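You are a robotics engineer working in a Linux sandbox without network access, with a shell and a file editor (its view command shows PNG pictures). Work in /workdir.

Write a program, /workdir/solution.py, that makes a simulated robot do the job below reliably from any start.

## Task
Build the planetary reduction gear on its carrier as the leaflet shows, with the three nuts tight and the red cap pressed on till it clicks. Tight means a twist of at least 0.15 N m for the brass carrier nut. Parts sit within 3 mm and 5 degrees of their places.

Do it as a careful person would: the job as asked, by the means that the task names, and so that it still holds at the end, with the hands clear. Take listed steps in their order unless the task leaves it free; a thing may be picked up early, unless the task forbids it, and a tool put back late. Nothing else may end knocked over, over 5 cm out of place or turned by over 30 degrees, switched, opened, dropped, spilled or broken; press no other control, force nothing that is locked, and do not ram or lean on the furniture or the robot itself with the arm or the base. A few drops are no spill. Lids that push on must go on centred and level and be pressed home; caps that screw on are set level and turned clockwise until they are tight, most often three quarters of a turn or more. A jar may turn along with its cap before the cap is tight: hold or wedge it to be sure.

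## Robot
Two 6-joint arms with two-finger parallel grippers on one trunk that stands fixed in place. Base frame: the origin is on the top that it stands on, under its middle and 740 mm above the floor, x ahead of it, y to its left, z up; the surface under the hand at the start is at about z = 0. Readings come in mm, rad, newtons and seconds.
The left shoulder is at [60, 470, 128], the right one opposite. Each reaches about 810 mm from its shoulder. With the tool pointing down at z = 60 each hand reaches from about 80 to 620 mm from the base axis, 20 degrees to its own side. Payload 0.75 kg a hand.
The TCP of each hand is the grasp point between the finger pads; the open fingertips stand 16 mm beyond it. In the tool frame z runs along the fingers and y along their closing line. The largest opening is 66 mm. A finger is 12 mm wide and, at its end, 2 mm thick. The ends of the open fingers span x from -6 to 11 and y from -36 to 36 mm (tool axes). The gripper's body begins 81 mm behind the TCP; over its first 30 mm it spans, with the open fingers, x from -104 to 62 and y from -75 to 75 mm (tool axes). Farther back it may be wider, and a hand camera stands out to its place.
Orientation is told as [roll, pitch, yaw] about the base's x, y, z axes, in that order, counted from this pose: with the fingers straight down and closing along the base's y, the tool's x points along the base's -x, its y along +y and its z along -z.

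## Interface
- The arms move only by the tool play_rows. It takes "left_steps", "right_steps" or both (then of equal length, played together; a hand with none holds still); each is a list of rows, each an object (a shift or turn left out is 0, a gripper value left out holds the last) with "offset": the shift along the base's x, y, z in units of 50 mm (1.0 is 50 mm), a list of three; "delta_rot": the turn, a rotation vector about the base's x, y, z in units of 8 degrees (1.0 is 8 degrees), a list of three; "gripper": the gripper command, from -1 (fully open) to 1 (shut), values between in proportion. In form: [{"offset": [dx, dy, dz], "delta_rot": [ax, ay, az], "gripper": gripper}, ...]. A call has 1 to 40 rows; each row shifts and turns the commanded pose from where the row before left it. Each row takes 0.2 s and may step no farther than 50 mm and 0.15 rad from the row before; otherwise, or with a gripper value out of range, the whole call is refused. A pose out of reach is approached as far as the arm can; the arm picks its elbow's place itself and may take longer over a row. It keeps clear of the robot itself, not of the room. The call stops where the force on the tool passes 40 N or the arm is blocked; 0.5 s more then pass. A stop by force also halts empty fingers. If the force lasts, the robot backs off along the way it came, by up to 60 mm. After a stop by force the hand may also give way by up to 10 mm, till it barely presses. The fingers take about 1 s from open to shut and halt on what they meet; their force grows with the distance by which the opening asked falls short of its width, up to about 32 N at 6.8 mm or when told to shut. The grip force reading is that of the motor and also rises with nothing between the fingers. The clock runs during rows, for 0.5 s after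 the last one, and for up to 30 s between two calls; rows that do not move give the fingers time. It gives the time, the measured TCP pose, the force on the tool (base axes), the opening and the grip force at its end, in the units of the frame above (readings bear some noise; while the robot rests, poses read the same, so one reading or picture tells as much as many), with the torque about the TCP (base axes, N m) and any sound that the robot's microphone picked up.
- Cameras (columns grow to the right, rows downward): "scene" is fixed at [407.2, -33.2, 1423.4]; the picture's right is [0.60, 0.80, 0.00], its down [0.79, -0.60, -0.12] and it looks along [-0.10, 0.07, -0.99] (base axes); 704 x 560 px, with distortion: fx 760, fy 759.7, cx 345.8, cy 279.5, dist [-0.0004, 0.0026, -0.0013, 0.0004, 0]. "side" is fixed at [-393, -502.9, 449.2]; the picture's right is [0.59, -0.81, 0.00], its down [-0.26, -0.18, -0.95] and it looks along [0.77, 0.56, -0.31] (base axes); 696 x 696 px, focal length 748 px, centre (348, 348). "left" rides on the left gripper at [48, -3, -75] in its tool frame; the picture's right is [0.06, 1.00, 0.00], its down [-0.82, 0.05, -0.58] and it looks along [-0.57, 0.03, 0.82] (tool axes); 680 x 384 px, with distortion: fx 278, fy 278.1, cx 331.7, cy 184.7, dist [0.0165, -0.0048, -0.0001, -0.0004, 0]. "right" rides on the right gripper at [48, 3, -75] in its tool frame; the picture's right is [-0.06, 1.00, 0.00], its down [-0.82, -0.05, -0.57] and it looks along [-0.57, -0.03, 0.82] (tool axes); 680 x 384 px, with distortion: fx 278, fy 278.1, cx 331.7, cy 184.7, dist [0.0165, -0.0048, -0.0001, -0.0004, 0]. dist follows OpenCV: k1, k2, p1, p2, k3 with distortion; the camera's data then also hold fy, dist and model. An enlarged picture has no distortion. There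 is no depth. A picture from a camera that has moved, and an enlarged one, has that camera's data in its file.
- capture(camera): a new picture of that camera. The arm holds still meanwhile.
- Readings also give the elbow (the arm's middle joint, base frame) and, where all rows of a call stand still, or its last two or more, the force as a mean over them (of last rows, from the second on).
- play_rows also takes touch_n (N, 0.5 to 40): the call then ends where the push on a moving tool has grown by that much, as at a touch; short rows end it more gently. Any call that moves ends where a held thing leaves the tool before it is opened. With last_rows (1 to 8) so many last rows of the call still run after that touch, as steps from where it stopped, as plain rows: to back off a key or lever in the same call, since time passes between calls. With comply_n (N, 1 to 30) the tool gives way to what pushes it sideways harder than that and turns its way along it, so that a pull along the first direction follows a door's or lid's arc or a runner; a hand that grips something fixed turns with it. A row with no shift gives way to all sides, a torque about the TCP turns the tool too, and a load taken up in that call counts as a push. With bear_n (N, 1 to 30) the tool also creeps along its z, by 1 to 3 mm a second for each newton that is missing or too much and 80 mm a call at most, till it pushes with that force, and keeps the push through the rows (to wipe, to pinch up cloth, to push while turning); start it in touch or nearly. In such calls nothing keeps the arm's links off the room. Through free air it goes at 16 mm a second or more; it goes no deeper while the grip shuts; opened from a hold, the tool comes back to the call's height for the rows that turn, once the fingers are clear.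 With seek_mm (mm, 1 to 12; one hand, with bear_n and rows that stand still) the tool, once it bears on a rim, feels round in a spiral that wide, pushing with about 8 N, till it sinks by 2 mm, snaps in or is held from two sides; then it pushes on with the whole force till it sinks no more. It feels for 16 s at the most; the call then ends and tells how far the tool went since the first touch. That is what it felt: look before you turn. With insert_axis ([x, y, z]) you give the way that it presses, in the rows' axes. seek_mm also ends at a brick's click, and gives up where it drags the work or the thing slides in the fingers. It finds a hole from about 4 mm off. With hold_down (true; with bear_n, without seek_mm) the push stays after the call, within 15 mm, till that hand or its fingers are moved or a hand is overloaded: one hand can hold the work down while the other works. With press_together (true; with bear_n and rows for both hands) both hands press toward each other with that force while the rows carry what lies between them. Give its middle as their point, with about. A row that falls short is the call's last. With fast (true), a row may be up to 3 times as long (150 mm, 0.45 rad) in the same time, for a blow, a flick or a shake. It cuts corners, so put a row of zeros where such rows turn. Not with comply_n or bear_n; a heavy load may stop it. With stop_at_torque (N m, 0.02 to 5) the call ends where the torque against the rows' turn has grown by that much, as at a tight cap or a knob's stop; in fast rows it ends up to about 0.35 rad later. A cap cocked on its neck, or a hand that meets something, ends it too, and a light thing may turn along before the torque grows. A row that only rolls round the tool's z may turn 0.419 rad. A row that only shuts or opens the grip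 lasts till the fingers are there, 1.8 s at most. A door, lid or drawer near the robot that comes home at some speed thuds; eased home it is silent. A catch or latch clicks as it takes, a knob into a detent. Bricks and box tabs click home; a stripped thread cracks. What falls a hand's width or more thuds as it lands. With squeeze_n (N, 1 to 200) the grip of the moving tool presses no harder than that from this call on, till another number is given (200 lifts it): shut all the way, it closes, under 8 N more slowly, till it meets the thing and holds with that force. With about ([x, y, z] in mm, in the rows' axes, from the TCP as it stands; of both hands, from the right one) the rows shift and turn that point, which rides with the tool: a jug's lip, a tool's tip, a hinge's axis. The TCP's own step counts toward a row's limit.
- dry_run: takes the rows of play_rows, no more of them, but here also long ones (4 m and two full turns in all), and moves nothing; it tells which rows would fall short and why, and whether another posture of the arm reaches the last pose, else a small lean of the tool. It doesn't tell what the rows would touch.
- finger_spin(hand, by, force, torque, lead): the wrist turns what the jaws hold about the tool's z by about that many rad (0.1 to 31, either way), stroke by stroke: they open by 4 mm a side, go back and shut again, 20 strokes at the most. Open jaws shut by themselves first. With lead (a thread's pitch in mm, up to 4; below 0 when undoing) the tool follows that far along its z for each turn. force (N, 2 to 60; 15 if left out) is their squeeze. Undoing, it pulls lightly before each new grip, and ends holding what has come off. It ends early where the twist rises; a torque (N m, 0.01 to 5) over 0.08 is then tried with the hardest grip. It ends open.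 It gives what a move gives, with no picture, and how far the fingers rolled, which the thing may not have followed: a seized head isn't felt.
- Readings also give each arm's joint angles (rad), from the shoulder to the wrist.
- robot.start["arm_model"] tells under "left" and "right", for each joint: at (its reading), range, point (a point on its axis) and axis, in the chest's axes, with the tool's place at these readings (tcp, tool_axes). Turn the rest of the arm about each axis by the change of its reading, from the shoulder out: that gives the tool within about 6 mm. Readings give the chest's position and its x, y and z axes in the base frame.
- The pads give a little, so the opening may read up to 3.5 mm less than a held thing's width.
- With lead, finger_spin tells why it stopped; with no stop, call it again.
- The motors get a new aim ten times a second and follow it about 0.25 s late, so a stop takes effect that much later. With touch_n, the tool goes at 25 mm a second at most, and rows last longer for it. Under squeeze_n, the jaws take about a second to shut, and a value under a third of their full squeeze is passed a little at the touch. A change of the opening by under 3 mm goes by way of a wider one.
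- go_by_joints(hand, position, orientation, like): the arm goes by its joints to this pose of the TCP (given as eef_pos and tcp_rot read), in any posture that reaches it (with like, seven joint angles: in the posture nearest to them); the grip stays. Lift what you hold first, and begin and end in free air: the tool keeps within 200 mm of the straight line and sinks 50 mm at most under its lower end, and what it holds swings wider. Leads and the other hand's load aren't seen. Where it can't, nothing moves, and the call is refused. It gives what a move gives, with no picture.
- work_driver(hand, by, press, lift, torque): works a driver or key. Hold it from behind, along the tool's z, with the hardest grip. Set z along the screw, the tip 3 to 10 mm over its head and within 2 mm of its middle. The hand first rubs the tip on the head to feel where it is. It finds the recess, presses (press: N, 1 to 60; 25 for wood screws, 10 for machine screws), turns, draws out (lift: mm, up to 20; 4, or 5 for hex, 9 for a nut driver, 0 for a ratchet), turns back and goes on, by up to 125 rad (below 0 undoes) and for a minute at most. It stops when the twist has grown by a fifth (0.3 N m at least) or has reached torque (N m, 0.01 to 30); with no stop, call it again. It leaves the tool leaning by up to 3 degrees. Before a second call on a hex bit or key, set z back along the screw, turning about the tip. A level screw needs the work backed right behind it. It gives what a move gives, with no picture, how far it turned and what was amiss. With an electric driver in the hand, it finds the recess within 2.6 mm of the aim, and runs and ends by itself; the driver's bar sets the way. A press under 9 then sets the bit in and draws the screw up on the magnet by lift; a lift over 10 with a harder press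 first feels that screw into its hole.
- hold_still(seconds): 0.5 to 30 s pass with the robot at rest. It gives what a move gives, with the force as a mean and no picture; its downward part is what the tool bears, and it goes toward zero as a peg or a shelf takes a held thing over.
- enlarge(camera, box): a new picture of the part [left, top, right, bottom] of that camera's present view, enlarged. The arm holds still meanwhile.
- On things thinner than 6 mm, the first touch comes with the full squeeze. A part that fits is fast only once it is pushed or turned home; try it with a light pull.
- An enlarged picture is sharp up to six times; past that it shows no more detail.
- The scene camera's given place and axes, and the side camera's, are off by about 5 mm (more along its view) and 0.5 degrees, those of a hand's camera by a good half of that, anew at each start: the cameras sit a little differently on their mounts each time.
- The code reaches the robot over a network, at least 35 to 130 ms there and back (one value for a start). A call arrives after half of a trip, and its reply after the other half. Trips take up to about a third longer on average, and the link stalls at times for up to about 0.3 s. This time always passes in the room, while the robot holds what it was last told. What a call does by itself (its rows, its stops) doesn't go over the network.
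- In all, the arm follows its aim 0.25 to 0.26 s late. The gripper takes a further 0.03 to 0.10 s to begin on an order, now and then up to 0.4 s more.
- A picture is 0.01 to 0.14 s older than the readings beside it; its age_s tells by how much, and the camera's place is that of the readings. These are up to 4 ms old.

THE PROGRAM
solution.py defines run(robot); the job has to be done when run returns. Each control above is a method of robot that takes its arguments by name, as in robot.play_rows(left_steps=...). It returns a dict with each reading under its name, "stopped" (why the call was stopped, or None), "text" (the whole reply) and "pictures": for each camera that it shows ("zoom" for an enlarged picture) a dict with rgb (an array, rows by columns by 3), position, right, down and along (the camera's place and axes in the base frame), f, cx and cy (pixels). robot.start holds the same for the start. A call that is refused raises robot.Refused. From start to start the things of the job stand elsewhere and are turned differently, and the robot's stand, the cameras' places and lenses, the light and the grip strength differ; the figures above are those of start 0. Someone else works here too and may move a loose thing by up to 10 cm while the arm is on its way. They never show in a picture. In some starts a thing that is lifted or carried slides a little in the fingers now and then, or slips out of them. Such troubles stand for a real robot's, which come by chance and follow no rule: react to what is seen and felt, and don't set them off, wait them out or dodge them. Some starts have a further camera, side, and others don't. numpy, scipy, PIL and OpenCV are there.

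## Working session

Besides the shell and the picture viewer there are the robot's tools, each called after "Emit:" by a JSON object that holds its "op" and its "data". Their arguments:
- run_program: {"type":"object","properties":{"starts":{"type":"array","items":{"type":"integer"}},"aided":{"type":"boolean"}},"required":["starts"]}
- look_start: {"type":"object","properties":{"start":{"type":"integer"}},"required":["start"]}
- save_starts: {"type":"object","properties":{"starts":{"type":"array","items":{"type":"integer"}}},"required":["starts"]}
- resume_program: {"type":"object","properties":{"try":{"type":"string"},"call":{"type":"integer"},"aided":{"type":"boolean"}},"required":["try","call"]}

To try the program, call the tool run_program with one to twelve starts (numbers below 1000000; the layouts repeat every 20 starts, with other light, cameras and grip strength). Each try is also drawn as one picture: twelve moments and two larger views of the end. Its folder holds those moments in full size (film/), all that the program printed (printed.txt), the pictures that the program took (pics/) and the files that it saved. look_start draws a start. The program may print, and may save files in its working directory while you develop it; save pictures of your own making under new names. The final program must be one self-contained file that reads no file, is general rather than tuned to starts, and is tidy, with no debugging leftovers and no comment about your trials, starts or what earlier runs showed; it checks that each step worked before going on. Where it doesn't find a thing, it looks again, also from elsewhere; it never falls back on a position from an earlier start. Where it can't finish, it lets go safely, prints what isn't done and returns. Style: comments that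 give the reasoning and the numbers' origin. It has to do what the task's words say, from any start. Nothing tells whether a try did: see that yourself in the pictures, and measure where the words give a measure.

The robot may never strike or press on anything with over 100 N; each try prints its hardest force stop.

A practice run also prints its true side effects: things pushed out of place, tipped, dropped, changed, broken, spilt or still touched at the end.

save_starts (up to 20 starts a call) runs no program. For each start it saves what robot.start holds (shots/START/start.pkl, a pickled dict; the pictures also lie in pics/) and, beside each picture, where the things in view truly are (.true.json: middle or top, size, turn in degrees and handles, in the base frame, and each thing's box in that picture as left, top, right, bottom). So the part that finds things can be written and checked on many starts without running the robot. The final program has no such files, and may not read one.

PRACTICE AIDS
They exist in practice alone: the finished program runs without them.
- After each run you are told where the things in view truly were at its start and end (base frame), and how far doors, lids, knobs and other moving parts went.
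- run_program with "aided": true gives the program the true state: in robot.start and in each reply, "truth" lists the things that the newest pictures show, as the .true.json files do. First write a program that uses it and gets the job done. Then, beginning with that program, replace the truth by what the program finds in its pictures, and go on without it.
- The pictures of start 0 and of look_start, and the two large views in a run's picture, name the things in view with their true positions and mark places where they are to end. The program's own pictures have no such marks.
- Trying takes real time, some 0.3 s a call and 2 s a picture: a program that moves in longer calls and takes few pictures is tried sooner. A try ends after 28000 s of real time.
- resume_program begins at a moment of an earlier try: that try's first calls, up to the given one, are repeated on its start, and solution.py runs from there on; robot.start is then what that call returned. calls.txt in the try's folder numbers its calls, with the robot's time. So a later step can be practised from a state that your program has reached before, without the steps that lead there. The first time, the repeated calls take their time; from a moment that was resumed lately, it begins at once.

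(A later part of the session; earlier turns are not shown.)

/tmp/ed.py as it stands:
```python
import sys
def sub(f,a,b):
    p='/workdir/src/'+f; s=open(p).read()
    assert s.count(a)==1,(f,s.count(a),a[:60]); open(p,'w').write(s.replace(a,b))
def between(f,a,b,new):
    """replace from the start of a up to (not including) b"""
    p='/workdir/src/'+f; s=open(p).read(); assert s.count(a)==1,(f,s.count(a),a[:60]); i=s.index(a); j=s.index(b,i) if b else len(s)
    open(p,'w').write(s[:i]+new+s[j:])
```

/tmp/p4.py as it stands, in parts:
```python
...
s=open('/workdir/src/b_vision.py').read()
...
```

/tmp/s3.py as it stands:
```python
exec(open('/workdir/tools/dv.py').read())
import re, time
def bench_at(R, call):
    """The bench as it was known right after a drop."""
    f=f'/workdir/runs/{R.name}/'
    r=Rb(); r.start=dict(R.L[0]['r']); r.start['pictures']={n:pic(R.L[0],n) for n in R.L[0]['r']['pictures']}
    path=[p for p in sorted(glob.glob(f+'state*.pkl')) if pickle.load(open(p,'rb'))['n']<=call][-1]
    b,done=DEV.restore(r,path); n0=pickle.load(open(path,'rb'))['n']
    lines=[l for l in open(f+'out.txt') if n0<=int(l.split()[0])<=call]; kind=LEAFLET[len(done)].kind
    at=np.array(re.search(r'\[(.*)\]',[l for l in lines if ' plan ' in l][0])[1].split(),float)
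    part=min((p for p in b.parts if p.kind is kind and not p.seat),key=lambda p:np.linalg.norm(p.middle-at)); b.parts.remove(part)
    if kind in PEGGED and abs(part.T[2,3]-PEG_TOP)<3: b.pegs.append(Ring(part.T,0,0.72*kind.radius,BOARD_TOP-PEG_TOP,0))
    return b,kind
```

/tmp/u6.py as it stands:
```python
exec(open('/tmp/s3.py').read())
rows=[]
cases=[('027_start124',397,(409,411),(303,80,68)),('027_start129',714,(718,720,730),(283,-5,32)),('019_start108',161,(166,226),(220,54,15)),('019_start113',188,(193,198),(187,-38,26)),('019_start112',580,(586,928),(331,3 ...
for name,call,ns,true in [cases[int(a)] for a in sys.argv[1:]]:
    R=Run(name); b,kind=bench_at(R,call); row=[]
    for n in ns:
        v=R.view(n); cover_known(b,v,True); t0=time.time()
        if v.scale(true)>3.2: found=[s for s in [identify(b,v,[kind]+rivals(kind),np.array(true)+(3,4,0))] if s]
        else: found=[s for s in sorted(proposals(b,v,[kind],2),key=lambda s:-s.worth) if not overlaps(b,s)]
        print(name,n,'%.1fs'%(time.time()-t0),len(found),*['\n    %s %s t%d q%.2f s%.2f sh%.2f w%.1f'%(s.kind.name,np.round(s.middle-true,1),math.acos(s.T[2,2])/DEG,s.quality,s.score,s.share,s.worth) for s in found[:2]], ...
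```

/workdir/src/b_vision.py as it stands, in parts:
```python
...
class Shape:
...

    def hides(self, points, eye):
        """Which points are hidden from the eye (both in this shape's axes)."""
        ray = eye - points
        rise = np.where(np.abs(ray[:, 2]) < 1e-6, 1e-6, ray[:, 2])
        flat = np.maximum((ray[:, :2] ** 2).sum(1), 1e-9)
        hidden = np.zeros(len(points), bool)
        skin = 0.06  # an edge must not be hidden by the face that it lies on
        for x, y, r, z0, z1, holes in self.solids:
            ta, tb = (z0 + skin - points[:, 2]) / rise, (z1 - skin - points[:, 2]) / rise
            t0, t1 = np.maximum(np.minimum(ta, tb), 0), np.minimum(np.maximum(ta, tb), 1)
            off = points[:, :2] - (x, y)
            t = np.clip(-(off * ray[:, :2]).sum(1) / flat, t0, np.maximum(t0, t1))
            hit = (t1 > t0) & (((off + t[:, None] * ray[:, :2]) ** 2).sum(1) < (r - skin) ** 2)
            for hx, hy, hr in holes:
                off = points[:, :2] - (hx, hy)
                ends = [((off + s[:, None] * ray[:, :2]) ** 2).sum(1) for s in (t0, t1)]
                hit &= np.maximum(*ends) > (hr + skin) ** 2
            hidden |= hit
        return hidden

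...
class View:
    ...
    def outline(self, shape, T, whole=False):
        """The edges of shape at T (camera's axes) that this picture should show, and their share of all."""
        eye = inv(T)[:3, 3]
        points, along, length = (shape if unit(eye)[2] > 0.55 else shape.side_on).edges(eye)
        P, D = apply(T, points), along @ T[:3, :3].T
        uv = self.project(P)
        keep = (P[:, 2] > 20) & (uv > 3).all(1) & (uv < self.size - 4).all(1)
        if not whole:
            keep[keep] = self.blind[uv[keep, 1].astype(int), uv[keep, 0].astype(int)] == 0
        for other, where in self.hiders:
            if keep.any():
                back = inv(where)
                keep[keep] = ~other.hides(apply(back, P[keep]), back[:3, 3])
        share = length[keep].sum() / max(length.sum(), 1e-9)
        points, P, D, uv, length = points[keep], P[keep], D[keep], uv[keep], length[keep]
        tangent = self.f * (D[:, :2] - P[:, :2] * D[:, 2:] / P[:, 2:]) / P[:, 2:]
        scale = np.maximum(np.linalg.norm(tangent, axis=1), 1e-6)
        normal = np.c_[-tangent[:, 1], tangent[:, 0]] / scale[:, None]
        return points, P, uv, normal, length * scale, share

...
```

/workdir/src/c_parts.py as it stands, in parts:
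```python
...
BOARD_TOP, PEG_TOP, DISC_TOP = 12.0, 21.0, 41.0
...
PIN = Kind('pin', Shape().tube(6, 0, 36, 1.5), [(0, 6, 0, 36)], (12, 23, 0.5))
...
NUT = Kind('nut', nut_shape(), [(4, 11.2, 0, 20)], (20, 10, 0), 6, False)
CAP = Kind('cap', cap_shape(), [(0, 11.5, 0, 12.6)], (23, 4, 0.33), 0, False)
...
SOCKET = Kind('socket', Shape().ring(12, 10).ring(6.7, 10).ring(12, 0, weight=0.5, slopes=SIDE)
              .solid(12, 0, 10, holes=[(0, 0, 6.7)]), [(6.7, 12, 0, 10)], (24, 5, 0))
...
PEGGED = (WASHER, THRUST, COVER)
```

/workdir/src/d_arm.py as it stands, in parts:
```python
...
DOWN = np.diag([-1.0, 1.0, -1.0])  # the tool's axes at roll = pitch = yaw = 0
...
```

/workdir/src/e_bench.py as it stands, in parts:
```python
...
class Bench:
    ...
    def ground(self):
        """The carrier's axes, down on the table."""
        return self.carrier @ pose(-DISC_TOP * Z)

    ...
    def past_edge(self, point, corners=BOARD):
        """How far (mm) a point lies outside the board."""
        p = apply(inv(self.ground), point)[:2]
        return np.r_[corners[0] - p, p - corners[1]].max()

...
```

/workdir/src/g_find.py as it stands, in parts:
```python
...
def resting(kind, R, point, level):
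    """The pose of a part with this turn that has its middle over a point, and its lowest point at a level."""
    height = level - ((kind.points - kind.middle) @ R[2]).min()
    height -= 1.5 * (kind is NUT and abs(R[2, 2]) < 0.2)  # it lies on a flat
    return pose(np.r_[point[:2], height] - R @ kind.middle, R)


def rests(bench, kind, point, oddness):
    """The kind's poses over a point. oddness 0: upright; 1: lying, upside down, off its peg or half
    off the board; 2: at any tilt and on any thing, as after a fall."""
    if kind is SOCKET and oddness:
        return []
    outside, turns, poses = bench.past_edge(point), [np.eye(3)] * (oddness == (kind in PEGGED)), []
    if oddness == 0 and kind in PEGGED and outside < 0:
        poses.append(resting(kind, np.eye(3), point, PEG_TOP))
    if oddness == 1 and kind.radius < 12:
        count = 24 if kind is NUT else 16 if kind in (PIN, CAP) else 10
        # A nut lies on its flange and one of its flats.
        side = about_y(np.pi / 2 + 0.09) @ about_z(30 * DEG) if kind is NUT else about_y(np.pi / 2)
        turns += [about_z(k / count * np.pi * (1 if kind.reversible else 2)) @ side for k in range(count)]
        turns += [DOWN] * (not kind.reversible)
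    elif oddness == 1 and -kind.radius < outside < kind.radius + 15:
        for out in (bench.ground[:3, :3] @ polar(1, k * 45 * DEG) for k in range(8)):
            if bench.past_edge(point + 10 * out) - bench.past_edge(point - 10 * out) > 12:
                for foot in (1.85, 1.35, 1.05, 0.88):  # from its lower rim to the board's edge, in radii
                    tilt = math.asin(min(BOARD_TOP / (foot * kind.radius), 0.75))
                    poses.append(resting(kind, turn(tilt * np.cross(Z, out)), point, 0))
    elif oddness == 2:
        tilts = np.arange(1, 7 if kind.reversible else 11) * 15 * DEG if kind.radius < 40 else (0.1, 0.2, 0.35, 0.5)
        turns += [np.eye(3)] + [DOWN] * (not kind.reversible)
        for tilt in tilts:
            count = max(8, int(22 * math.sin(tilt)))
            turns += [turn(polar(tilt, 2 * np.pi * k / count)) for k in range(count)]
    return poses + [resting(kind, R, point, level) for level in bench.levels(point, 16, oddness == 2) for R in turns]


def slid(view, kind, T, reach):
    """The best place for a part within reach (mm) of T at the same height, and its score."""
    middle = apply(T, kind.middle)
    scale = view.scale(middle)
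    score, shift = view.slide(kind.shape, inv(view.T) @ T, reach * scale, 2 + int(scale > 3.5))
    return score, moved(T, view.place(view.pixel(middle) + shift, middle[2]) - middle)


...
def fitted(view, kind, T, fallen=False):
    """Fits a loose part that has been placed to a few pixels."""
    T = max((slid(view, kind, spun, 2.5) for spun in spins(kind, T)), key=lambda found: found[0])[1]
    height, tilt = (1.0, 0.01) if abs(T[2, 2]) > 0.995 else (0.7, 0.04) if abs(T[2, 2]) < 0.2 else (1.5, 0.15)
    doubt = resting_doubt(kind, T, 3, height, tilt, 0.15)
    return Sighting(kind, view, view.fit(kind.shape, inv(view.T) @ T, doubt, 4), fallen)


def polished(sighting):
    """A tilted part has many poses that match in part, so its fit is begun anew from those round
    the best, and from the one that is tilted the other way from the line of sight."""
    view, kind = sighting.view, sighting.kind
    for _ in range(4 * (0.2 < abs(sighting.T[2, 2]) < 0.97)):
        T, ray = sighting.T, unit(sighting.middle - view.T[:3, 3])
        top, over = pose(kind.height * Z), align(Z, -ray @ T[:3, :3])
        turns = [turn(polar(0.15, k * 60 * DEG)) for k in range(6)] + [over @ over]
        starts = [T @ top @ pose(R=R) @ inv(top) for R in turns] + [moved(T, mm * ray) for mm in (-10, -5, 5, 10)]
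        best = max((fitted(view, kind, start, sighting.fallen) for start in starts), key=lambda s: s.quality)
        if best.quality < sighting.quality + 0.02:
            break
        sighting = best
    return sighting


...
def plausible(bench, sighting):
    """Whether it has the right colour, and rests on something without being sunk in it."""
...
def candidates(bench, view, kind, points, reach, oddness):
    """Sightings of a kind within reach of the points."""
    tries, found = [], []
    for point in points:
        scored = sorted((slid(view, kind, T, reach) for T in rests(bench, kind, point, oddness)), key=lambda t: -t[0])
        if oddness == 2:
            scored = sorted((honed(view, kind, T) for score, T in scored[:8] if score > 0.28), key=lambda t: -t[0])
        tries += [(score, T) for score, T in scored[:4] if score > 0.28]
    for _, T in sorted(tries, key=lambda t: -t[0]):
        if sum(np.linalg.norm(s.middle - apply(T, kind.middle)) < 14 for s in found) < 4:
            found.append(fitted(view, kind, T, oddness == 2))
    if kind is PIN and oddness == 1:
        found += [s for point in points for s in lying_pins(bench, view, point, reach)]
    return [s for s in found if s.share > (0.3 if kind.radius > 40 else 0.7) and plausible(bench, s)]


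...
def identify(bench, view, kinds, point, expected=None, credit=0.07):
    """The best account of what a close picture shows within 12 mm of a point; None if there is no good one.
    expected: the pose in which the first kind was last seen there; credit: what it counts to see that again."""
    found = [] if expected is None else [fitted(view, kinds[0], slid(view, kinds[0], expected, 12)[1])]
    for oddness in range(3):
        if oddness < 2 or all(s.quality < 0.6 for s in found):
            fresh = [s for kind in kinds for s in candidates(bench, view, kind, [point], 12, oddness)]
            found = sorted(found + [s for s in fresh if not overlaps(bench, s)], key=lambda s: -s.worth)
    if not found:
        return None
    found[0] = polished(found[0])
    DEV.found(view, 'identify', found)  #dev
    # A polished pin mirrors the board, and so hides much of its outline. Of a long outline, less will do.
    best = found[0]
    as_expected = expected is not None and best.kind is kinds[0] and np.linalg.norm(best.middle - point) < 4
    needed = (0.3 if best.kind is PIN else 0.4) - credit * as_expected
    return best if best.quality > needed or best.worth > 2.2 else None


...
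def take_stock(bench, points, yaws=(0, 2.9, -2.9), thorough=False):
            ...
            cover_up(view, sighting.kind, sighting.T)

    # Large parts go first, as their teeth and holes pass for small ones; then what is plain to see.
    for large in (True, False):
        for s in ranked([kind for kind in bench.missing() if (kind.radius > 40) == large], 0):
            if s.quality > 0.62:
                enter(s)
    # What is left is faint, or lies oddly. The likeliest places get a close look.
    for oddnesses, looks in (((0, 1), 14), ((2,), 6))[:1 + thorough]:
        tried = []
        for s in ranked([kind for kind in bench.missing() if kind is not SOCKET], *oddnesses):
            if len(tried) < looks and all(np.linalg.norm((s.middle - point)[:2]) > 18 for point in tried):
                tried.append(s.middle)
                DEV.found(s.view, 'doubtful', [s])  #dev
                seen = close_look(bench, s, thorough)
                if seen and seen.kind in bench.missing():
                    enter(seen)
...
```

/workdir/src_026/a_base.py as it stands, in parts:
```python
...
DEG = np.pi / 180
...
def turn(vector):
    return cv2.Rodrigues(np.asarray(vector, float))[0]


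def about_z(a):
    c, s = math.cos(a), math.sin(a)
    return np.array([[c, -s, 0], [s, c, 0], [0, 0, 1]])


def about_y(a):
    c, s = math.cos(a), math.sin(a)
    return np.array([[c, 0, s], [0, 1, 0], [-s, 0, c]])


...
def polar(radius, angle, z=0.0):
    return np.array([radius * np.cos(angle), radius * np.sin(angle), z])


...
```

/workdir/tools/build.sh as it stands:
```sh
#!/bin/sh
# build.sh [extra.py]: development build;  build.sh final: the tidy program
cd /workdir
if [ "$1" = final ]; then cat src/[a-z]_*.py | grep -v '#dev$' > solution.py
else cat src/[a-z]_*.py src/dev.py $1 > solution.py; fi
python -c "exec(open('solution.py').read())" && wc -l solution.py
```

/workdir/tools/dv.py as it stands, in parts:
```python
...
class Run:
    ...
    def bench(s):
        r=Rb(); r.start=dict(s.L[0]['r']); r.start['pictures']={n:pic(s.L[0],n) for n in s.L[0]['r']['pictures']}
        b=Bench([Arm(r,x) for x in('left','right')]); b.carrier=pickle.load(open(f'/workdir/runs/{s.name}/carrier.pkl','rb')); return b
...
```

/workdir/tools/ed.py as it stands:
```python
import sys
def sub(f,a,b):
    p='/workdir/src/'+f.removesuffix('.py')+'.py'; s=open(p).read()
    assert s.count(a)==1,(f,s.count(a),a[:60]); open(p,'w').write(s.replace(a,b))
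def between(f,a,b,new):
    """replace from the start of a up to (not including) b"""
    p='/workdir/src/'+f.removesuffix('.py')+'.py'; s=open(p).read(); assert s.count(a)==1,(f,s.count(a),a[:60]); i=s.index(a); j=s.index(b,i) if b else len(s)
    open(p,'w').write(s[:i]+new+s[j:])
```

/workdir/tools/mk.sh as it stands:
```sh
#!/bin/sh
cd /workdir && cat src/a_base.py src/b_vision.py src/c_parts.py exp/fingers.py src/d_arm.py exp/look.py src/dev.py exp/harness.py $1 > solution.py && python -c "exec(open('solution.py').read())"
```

View /workdir/view/a.png

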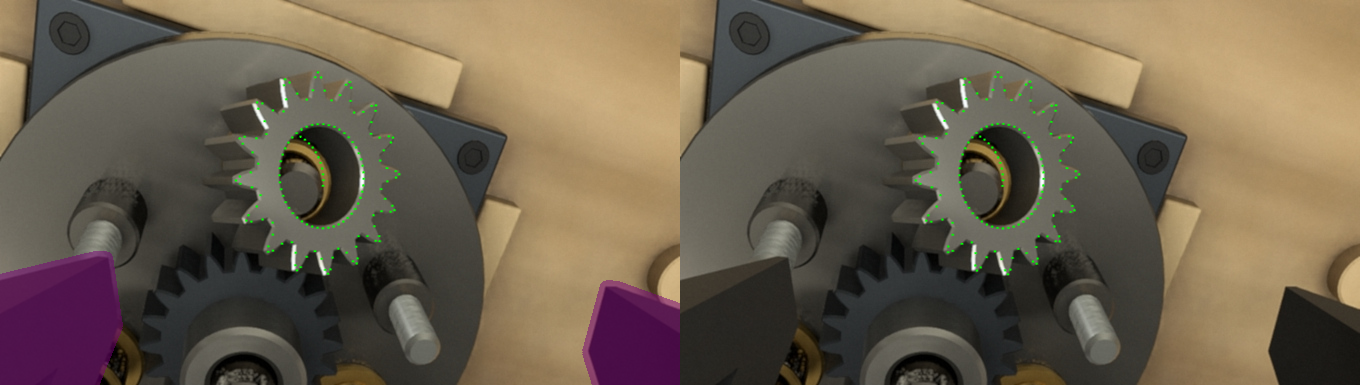

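```bash
cd /workdir; cat > /tmp/e10.py <<'EOF'
exec(open('/workdir/tools/ed.py').read())
between('g_find','def rests(','def slid(','''def rests(bench, kind, point, oddness):
    """The kind's poses over a point. oddness 0: upright; 1: lying, upside down, off its peg or half
    off the board; 2: upright or lying on top of another thing; 3: at any tilt, as after a fall."""
    if kind is SOCKET and oddness:
        return []
    outside, levels = bench.past_edge(point), bench.levels(point, 16, piled=oddness > 1)
    turns, poses = [np.eye(3)] * (oddness in (2, int(kind in PEGGED))), []
    if oddness == 0 and kind in PEGGED and outside < 0:
        poses.append(resting(kind, np.eye(3), point, PEG_TOP))
    if oddness in (1, 2) and kind.radius < 12:
        count = 24 if kind is NUT else 16 if kind in (PIN, CAP) else 10
        # A nut lies on its flange and one of its flats.
        side = about_y(np.pi / 2 + 0.09) @ about_z(30 * DEG) if kind is NUT else about_y(np.pi / 2)
        turns += [about_z(k / count * np.pi * (1 if kind.reversible else 2)) @ side for k in range(count)]
        turns += [DOWN] * (not kind.reversible)
    elif oddness == 1 and -kind.radius < outside < kind.radius + 15:
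        for out in (bench.ground[:3, :3] @ polar(1, k * 45 * DEG) for k in range(8)):
            if bench.past_edge(point + 10 * out) - bench.past_edge(point - 10 * out) > 12:
                for foot in (1.85, 1.35, 1.05, 0.88):  # from its lower rim to the board's edge, in radii
                    tilt = math.asin(min(BOARD_TOP / (foot * kind.radius), 0.75))
                    poses.append(resting(kind, turn(tilt * np.cross(Z, out)), point, 0))
    if oddness == 2:
        levels = set(levels) - set(bench.levels(point, 16))
    if oddness == 3:
        tilts = np.arange(1, 7 if kind.reversible else 11) * 15 * DEG if kind.radius < 40 else (0.1, 0.2, 0.35, 0.5)
        for tilt in tilts:
            count = max(8, int(22 * math.sin(tilt)))
            turns += [turn(polar(tilt, 2 * np.pi * k / count)) for k in range(count)]
    return poses + [resting(kind, R, point, level) for level in levels for R in turns]


''')
sub('g_find','''        if oddness == 2:
            scored =''','''        if oddness == 3:
            scored =''')
sub('g_find','fitted(view, kind, T, oddness == 2)','fitted(view, kind, T, oddness > 1)')
sub('g_find','for oddness in range(3):','for oddness in range(4):')
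sub('g_find','(((0, 1), 14), ((2,), 6))[:1 + thorough]','(((0, 1, 2), 14), ((3,), 6)) if thorough else (((0, 1), 14),)')
sub('g_find','def polished(sighting):','def polished(bench, sighting):')
sub('g_find','polished(found[0])','polished(bench, found[0])')
sub('g_find','''    for _ in range(4 * (0.2 < abs(sighting.T[2, 2]) < 0.97)):''','''    while sighting.quality < 0.6 and 0.2 < abs(sighting.T[2, 2]) < 0.97:''')
sub('g_find','''        best = max((fitted(view, kind, start, sighting.fallen) for start in starts), key=lambda s: s.quality)
        if best.quality < sighting.quality + 0.02:
            break
        sighting = best
''','''        found = [fitted(view, kind, start, sighting.fallen) for start in starts]
        found = [s for s in found if s.quality > sighting.quality + 0.02 and s.share > 0.7 and plausible(bench, s)]
        if not found:
            break
        sighting = max(found, key=lambda s: s.quality)
''')
# cheap rejection of hiders
sub('b_vision','''        for other, where in self.hiders:
            if keep.any():
                back''','''        for other, where in self.hiders:
            if keep.any() and shape.lines_up(T, other, where):
                back''')
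sub('b_vision','''    def hides(self, points, eye):''','''    @functools.cached_property
    def extent(self):
        """The radius of a ball round its origin that holds it."""
        return np.linalg.norm(self.points, axis=1).max() + 1

    def lines_up(self, T, other, where):
        """Whether it may be before or behind another shape, with these poses in a camera's axes."""
        a, b = T[:3, 3].tolist(), where[:3, 3].tolist()
        far_a, far_b = math.hypot(*a), math.hypot(*b)
        apart = math.dist([v / far_a for v in a], [v / far_b for v in b])
        return apart < math.asin(min(self.extent / far_a, 1)) + math.asin(min(other.extent / far_b, 1)) or far_b < other.extent

    def hides(self, points, eye):''')
EOF
python /tmp/e10.py; tools/build.sh; sed -i 's/proposals(b,v,\[kind\],2)/proposals(b,v,[kind],2)+proposals(b,v,[kind],3)/' /tmp/u6.py; (python /tmp/u6.py 0 2 3 > /tmp/u6a.txt 2>&1 &); python /tmp/u6.py 1 4; sleep 5; cat /tmp/u6a.txt
```

```text
2541 solution.py
027_start129 718 58.5s 20 
    nut [ 4.4  1.4 -1.4] t0 q0.60 s0.72 sh1.00 w3.6 
    nut [53.5 -0.4 -5.5] t33 q0.34 s0.43 sh1.00 w0.6
027_start129 720 82.8s 22 
    nut [ 4.   1.3 -1.6] t0 q0.69 s0.81 sh1.00 w5.3 
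    nut [ -4.7 -54.1   1.6] t157 q0.38 s0.49 sh0.86 w0.9
027_start129 730 5.1s 1 
    nut [ 4.   1.8 -0.2] t0 q0.59 s0.71 sh0.79 w3.8
019_start112 586 37.4s 5 
    planet [-8.   4.7  2.5] t60 q0.37 s0.54 sh1.00 w1.4 
    planet [-8.   4.8  2.5] t60 q0.37 s0.54 sh1.00 w1.3
019_start112 928 30.2s 5 
    planet [-8.4 -4.4  8.8] t42 q0.49 s0.59 sh0.98 w3.0 
    planet [ 6.9 -1.4  2. ] t71 q0.43 s0.53 sh0.98 w0.7
027_start124 409 26.7s 2 
    planet [ -1.2 -15.3  -5.8] t57 q0.46 s0.59 sh0.81 w1.6 
    planet [ -1.1 -14.   -5.5] t53 q0.46 s0.54 sh0.83 w1.4
027_start124 411 13.0s 0
019_start108 166 18.1s 6 
    pin [1.9 0.4 0.8] t47 q0.45 s0.55 sh1.00 w1.6 
    pin [1.9 0.4 0.8] t47 q0.45 s0.55 sh1.00 w1.6
019_start108 226 5.9s 1 
    pin [ 2.5  0.6 -1.2] t48 q0.37 s0.47 sh1.00 w1.3
019_start113 193 22.1s 7 
    pin [5.1 1.1 7.5] t89 q0.25 s0.40 sh1.00 w-1.1 
    pin [5.  1.1 7.5] t89 q0.25 s0.40 sh1.00 w-1.2
019_start113 198 8.6s 0
```

```bash
cd /workdir; ls; wc -l src/*; cat tools/build.sh; ls runs | tail -12
```

```text
exp
pics
runs
shots
solution.py
src
src_018
src_026
start0
tools
view
   118 src/a_base.py
   340 src/b_vision.py
   122 src/c_parts.py
   286 src/d_arm.py
    61 src/dev.py
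   239 src/e_bench.py
   172 src/f_look.py
   415 src/g_find.py
   252 src/h_plan.py
   412 src/i_work.py
   124 src/j_job.py
  2541 total
#!/bin/sh
# build.sh [extra.py]: development build;  build.sh final: the tidy program
cd /workdir
if [ "$1" = final ]; then cat src/[a-z]_*.py | grep -v '#dev$' > solution.py
else cat src/[a-z]_*.py src/dev.py $1 > solution.py; fi
python -c "exec(open('solution.py').read())" && wc -l solution.py
023_start112
024_start112
025_start100
026_start100
027_start121
027_start122
027_start123
027_start124
027_start126
027_start127
027_start129
027_start131
```

```bash
cd /workdir; diff -r src_026 src | head -400
```

```text
diff -r src_026/b_vision.py src/b_vision.py
85a86,97
>     @functools.cached_property
>     def extent(self):
>         """The radius of a ball round its origin that holds it."""
>         return np.linalg.norm(self.points, axis=1).max() + 1
> 
>     def lines_up(self, T, other, where):
>         """Whether it may be before or behind another shape, with these poses in a camera's axes."""
>         a, b = T[:3, 3].tolist(), where[:3, 3].tolist()
>         far_a, far_b = math.hypot(*a), math.hypot(*b)
>         apart = math.dist([v / far_a for v in a], [v / far_b for v in b])
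>         return apart < math.asin(min(self.extent / far_a, 1)) + math.asin(min(other.extent / far_b, 1)) or far_b < other.extent
> 
221c233
<             if keep.any():
---
>             if keep.any() and shape.lines_up(T, other, where):
diff -r src_026/e_bench.py src/e_bench.py
113,115c113,116
<     def levels(self, point, margin):
<         """The heights of the surfaces within this margin of a point."""
<         outside = self.past_edge(point)
---
>     def levels(self, point, margin, piled=False):
>         """The heights of the surfaces within this margin of a point. piled: also those that only
>         a fallen part gets on: pegs, sockets, loose parts and the carrier's foot."""
>         outside, tops = self.past_edge(point), [DISC_TOP] * int(self.over_carrier(point, margin))
118,122c119,125
<         if self.over_carrier(point, margin):
<             rings = self.posts() + [ring for part in self.seated() for ring in part.solids()]
<             tops = [ring.top for ring in rings if ring.distance(np.r_[point[:2], ring.top]) < margin]
<             for top in sorted(tops + [DISC_TOP]):
<                 found += [top] * int(not found or top > found[-1] + 3)
---
>         if tops or piled:
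>             things = [part for part in self.parts + self.sockets if part.seat or piled and part.T[2, 2] > 0.9]
>             rings = self.posts() + [ring for part in things for ring in part.solids()]
>             rings += (self.pegs + [Ring(self.ground, 66, 80, 0, 21)]) * piled
>             tops += [ring.top for ring in rings if ring.distance(np.r_[point[:2], ring.top]) < margin]
>         for top in sorted(tops):
>             found += [top] * int(not found or top > found[-1] + 3)
127,128c130,133
<         near = [level for level in self.levels(part.middle, part.kind.radius) if -1 < part.middle[2] - level < 5]
<         return max(near) if near and part.kind in (WASHER, THRUST) else None
---
>         if part.kind not in (WASHER, THRUST):
>             return None
>         levels = self.levels(part.middle, part.kind.radius, piled=True)
>         return max((level for level in levels if -1 < part.middle[2] - level < 5), default=None)
diff -r src_026/g_find.py src/g_find.py
8c8
<     """A Fit of a kind, in the base frame."""
---
>     """A Fit of a kind, in the base frame. fallen: it was allowed any pose, and of so many, one matches well by chance."""
10,12c10,12
<     def __init__(self, kind, view, fit):
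<         self.kind, self.view, self.T = kind, view, view.T @ fit.T
<         self.score, self.share, self.quality = fit.score, fit.share, fit.quality
---
>     def __init__(self, kind, view, fit, fallen=False):
>         self.kind, self.view, self.T, self.fallen = kind, view, view.T @ fit.T, fallen
>         self.score, self.share, self.quality = fit.score, fit.share, fit.quality - 0.06 * fallen
32c32
<     off the board; 2: at any tilt, as after a fall."""
---
>     off the board; 2: upright or lying on top of another thing; 3: at any tilt, as after a fall."""
35c35,36
<     outside, turns, poses = bench.past_edge(point), [np.eye(3)] * (oddness == (kind in PEGGED)), []
---
>     outside, levels = bench.past_edge(point), bench.levels(point, 16, piled=oddness > 1)
>     turns, poses = [np.eye(3)] * (oddness in (2, int(kind in PEGGED))), []
38c39
<     if oddness == 1 and kind.radius < 12:
---
>     if oddness in (1, 2) and kind.radius < 12:
50c51,53
<     elif oddness == 2:
---
>     if oddness == 2:
>         levels = set(levels) - set(bench.levels(point, 16))
>     if oddness == 3:
55c58
<     return poses + [resting(kind, R, point, level) for R in turns for level in bench.levels(point, 16)]
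---
>     return poses + [resting(kind, R, point, level) for level in levels for R in turns]
82c85
< def fitted(view, kind, T, handicap=0.0):
---
> def fitted(view, kind, T, fallen=False):
87,89c90,107
<     fit = view.fit(kind.shape, inv(view.T) @ T, doubt, 4)
<     fit.quality -= handicap
<     return Sighting(kind, view, fit)
---
>     return Sighting(kind, view, view.fit(kind.shape, inv(view.T) @ T, doubt, 4), fallen)
> 
> 
> def polished(bench, sighting):
>     """A tilted part has many poses that match in part, so its fit is begun anew from those round
>     the best, and from the one that is tilted the other way from the line of sight."""
>     view, kind = sighting.view, sighting.kind
>     while sighting.quality < 0.6 and 0.2 < abs(sighting.T[2, 2]) < 0.97:
>         T, ray = sighting.T, unit(sighting.middle - view.T[:3, 3])
>         top, over = pose(kind.height * Z), align(Z, -ray @ T[:3, :3])
>         turns = [turn(polar(0.15, k * 60 * DEG)) for k in range(6)] + [over @ over]
>         starts = [T @ top @ pose(R=R) @ inv(top) for R in turns] + [moved(T, mm * ray) for mm in (-10, -5, 5, 10)]
>         found = [fitted(view, kind, start, sighting.fallen) for start in starts]
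>         found = [s for s in found if s.quality > sighting.quality + 0.02 and s.share > 0.7 and plausible(bench, s)]
>         if not found:
>             break
>         sighting = max(found, key=lambda s: s.quality)
>     return sighting
159c177,178
<     levels = bench.levels(middle, 4) + bench.levels(points[lowest], 4) * int(0.3 < sighting.T[2, 2] < 0.998)
---
>     levels = bench.levels(middle, 4 + 12 * sighting.fallen, sighting.fallen)
>     levels += bench.levels(points[lowest], 4, sighting.fallen) * int(0.3 < sighting.T[2, 2] < 0.998)
169c188
<         if oddness == 2:
---
>         if oddness == 3:
174c193
<             found.append(fitted(view, kind, T, 0.06 * (oddness == 2)))  # of so many poses, one matches well by chance
---
>             found.append(fitted(view, kind, T, oddness > 1))
189c208
<     for oddness in range(3):
---
>     for oddness in range(4):
193d211
<     DEV.found(view, 'identify', found)  #dev
195a214,215
>     found[0] = polished(bench, found[0])
>     DEV.found(view, 'identify', found)  #dev
230c250
<     """thorough: a part may have fallen on the assembly or against the leaflet, so only known edges are kept out."""
---
>     """thorough: a part may have fallen on or against a known thing, so only that thing's edges are kept out."""
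234c254
<         if part.seat and thorough:
---
>         if thorough:
276c296,297
<     """Whether a known thing stands there. A small part may lie within the annulus, or on the assembly."""
---
>     """Whether a known thing stands there. A small part may lie within the annulus, and a fallen one on anything."""
>     kind = sighting.kind
278,284c299,309
<         apart = np.linalg.norm((part.middle - sighting.middle)[:2])
<         small, large = sorted((part.kind, sighting.kind), key=lambda kind: kind.radius)
<         inside = large is ANNULUS and small is not ANNULUS and apart < 56 - 0.7 * small.radius
<         if part.seat:
<             sunk = gaps(part.solids(), apply(sighting.T, sighting.kind.points)).min() < -3.5
<             same = part.kind is sighting.kind and np.linalg.norm(part.middle - sighting.middle) < 9
<             if same or sunk and not part.kind.turns:
---
>         apart = part.middle - sighting.middle
>         if part.seat or sighting.fallen:
>             sunk = gaps(part.solids(), apply(sighting.T, kind.points)).min() < -3.5
>             nested = part.kind is not kind and (part.seat or part.kind is ANNULUS)
>             least = 0.4 * sum(min(each.height, 2 * each.radius) for each in (kind, part.kind))
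>             if sunk and not (part.seat and part.kind.turns) or not nested and np.linalg.norm(apart) < max(least, 9):
>                 return True
>         else:
>             small, large = sorted((part.kind, kind), key=lambda each: each.radius)
>             inside = large is ANNULUS and small is not ANNULUS and np.hypot(*apart[:2]) < 56 - 0.7 * small.radius
>             if not inside and np.hypot(*apart[:2]) < large.radius + 0.6 * small.radius:
286,287d310
<         elif not inside and apart < large.radius + 0.6 * small.radius:
<             return True
326,327c349,350
< def take_stock(bench, points, yaws=(0, 2.9, -2.9), thorough=False, fallen=False):
<     """Looks down on the points and enters the parts that were missing. fallen: they may rest at any tilt."""
---
> def take_stock(bench, points, yaws=(0, 2.9, -2.9), thorough=False):
>     """Looks down on the points and enters the parts that were missing. thorough: they may have fallen anywhere."""
349c372
<     for oddnesses, looks in (((0, 1), 14), ((2,), 6))[:1 + fallen]:
---
>     for oddnesses, looks in (((0, 1, 2), 14), ((3,), 6)) if thorough else (((0, 1), 14),):
355c378
<                 seen = close_look(bench, s, thorough, 2 in oddnesses)
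---
>                 seen = close_look(bench, s, thorough)
360c383
< def close_look(bench, sighting, thorough, fallen):
---
> def close_look(bench, sighting, thorough):
368,369c391,392
<     expected = sighting.T if upright or fallen else None
<     return identify(bench, view, [kind] + rivals(kind), middle, expected, 0.07 if upright else -0.04)
---
>     expected = sighting.T if upright or sighting.fallen else None
>     return identify(bench, view, [kind] + rivals(kind), middle, expected, -0.04 if sighting.fallen else 0.07)
382,383c405,408
<     """Looks for a missing part: round where it was, then everywhere, then from other sides."""
<     rounds = [(tiles(bench), (0, 2.9, -2.9), False), (tiles(bench, (50, 0), 1), (1.0, -1.0, 2.1, -2.1), True)]
---
>     """Looks for a missing part: round where it was, then everywhere. Each time a thorough look
>     from other sides follows the plain one."""
>     ahead, aside = (0, 2.9, -2.9), (1.0, -1.0, 2.1, -2.1)
>     rounds = [(tiles(bench), ahead, False), (tiles(bench, (50, 0), 1), aside, True)]
386c411,412
<         rounds.insert(0, ([near - 55 * X, near + 55 * X], (0, 2.9, -2.9), bench.over_carrier(near, 40)))
---
>         rounds[:0] = [([near - 55 * X, near + 55 * X], ahead, bench.over_carrier(near, 40)),
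>                       ([near - 55 * Y, near + 55 * Y], aside, True)]
388,390c414,415
<         if kind not in bench.missing():
<             return
<         take_stock(bench, points, yaws, thorough, fallen=thorough or near is not None)
---
>         if kind in bench.missing():
>             take_stock(bench, points, yaws, thorough)
diff -r src_026/h_plan.py src/h_plan.py
235c235
<     def quarters(_, hold):  # the least that the rest can cost
---
>     def quarters(hold):  # the least that the rest can cost
237a238,240
>     def bias(G, hold):  # a part that has fallen on the carrier goes first, as it is in the way
>         return quarters(hold) + 30 * (not bench.over_carrier(G[:3, 3]))
> 
241c244
<             known[key] = best_put(bench, arm, seat, hold, spots[arm])[0] - quarters(None, hold)
---
>             known[key] = best_put(bench, arm, seat, hold, spots[arm])[0] - quarters(hold)
245c248
<     _, grasp = best_grasp(bench, parts, bench.arms, quarters, onward)
---
>     _, grasp = best_grasp(bench, parts, bench.arms, bias, onward)
```

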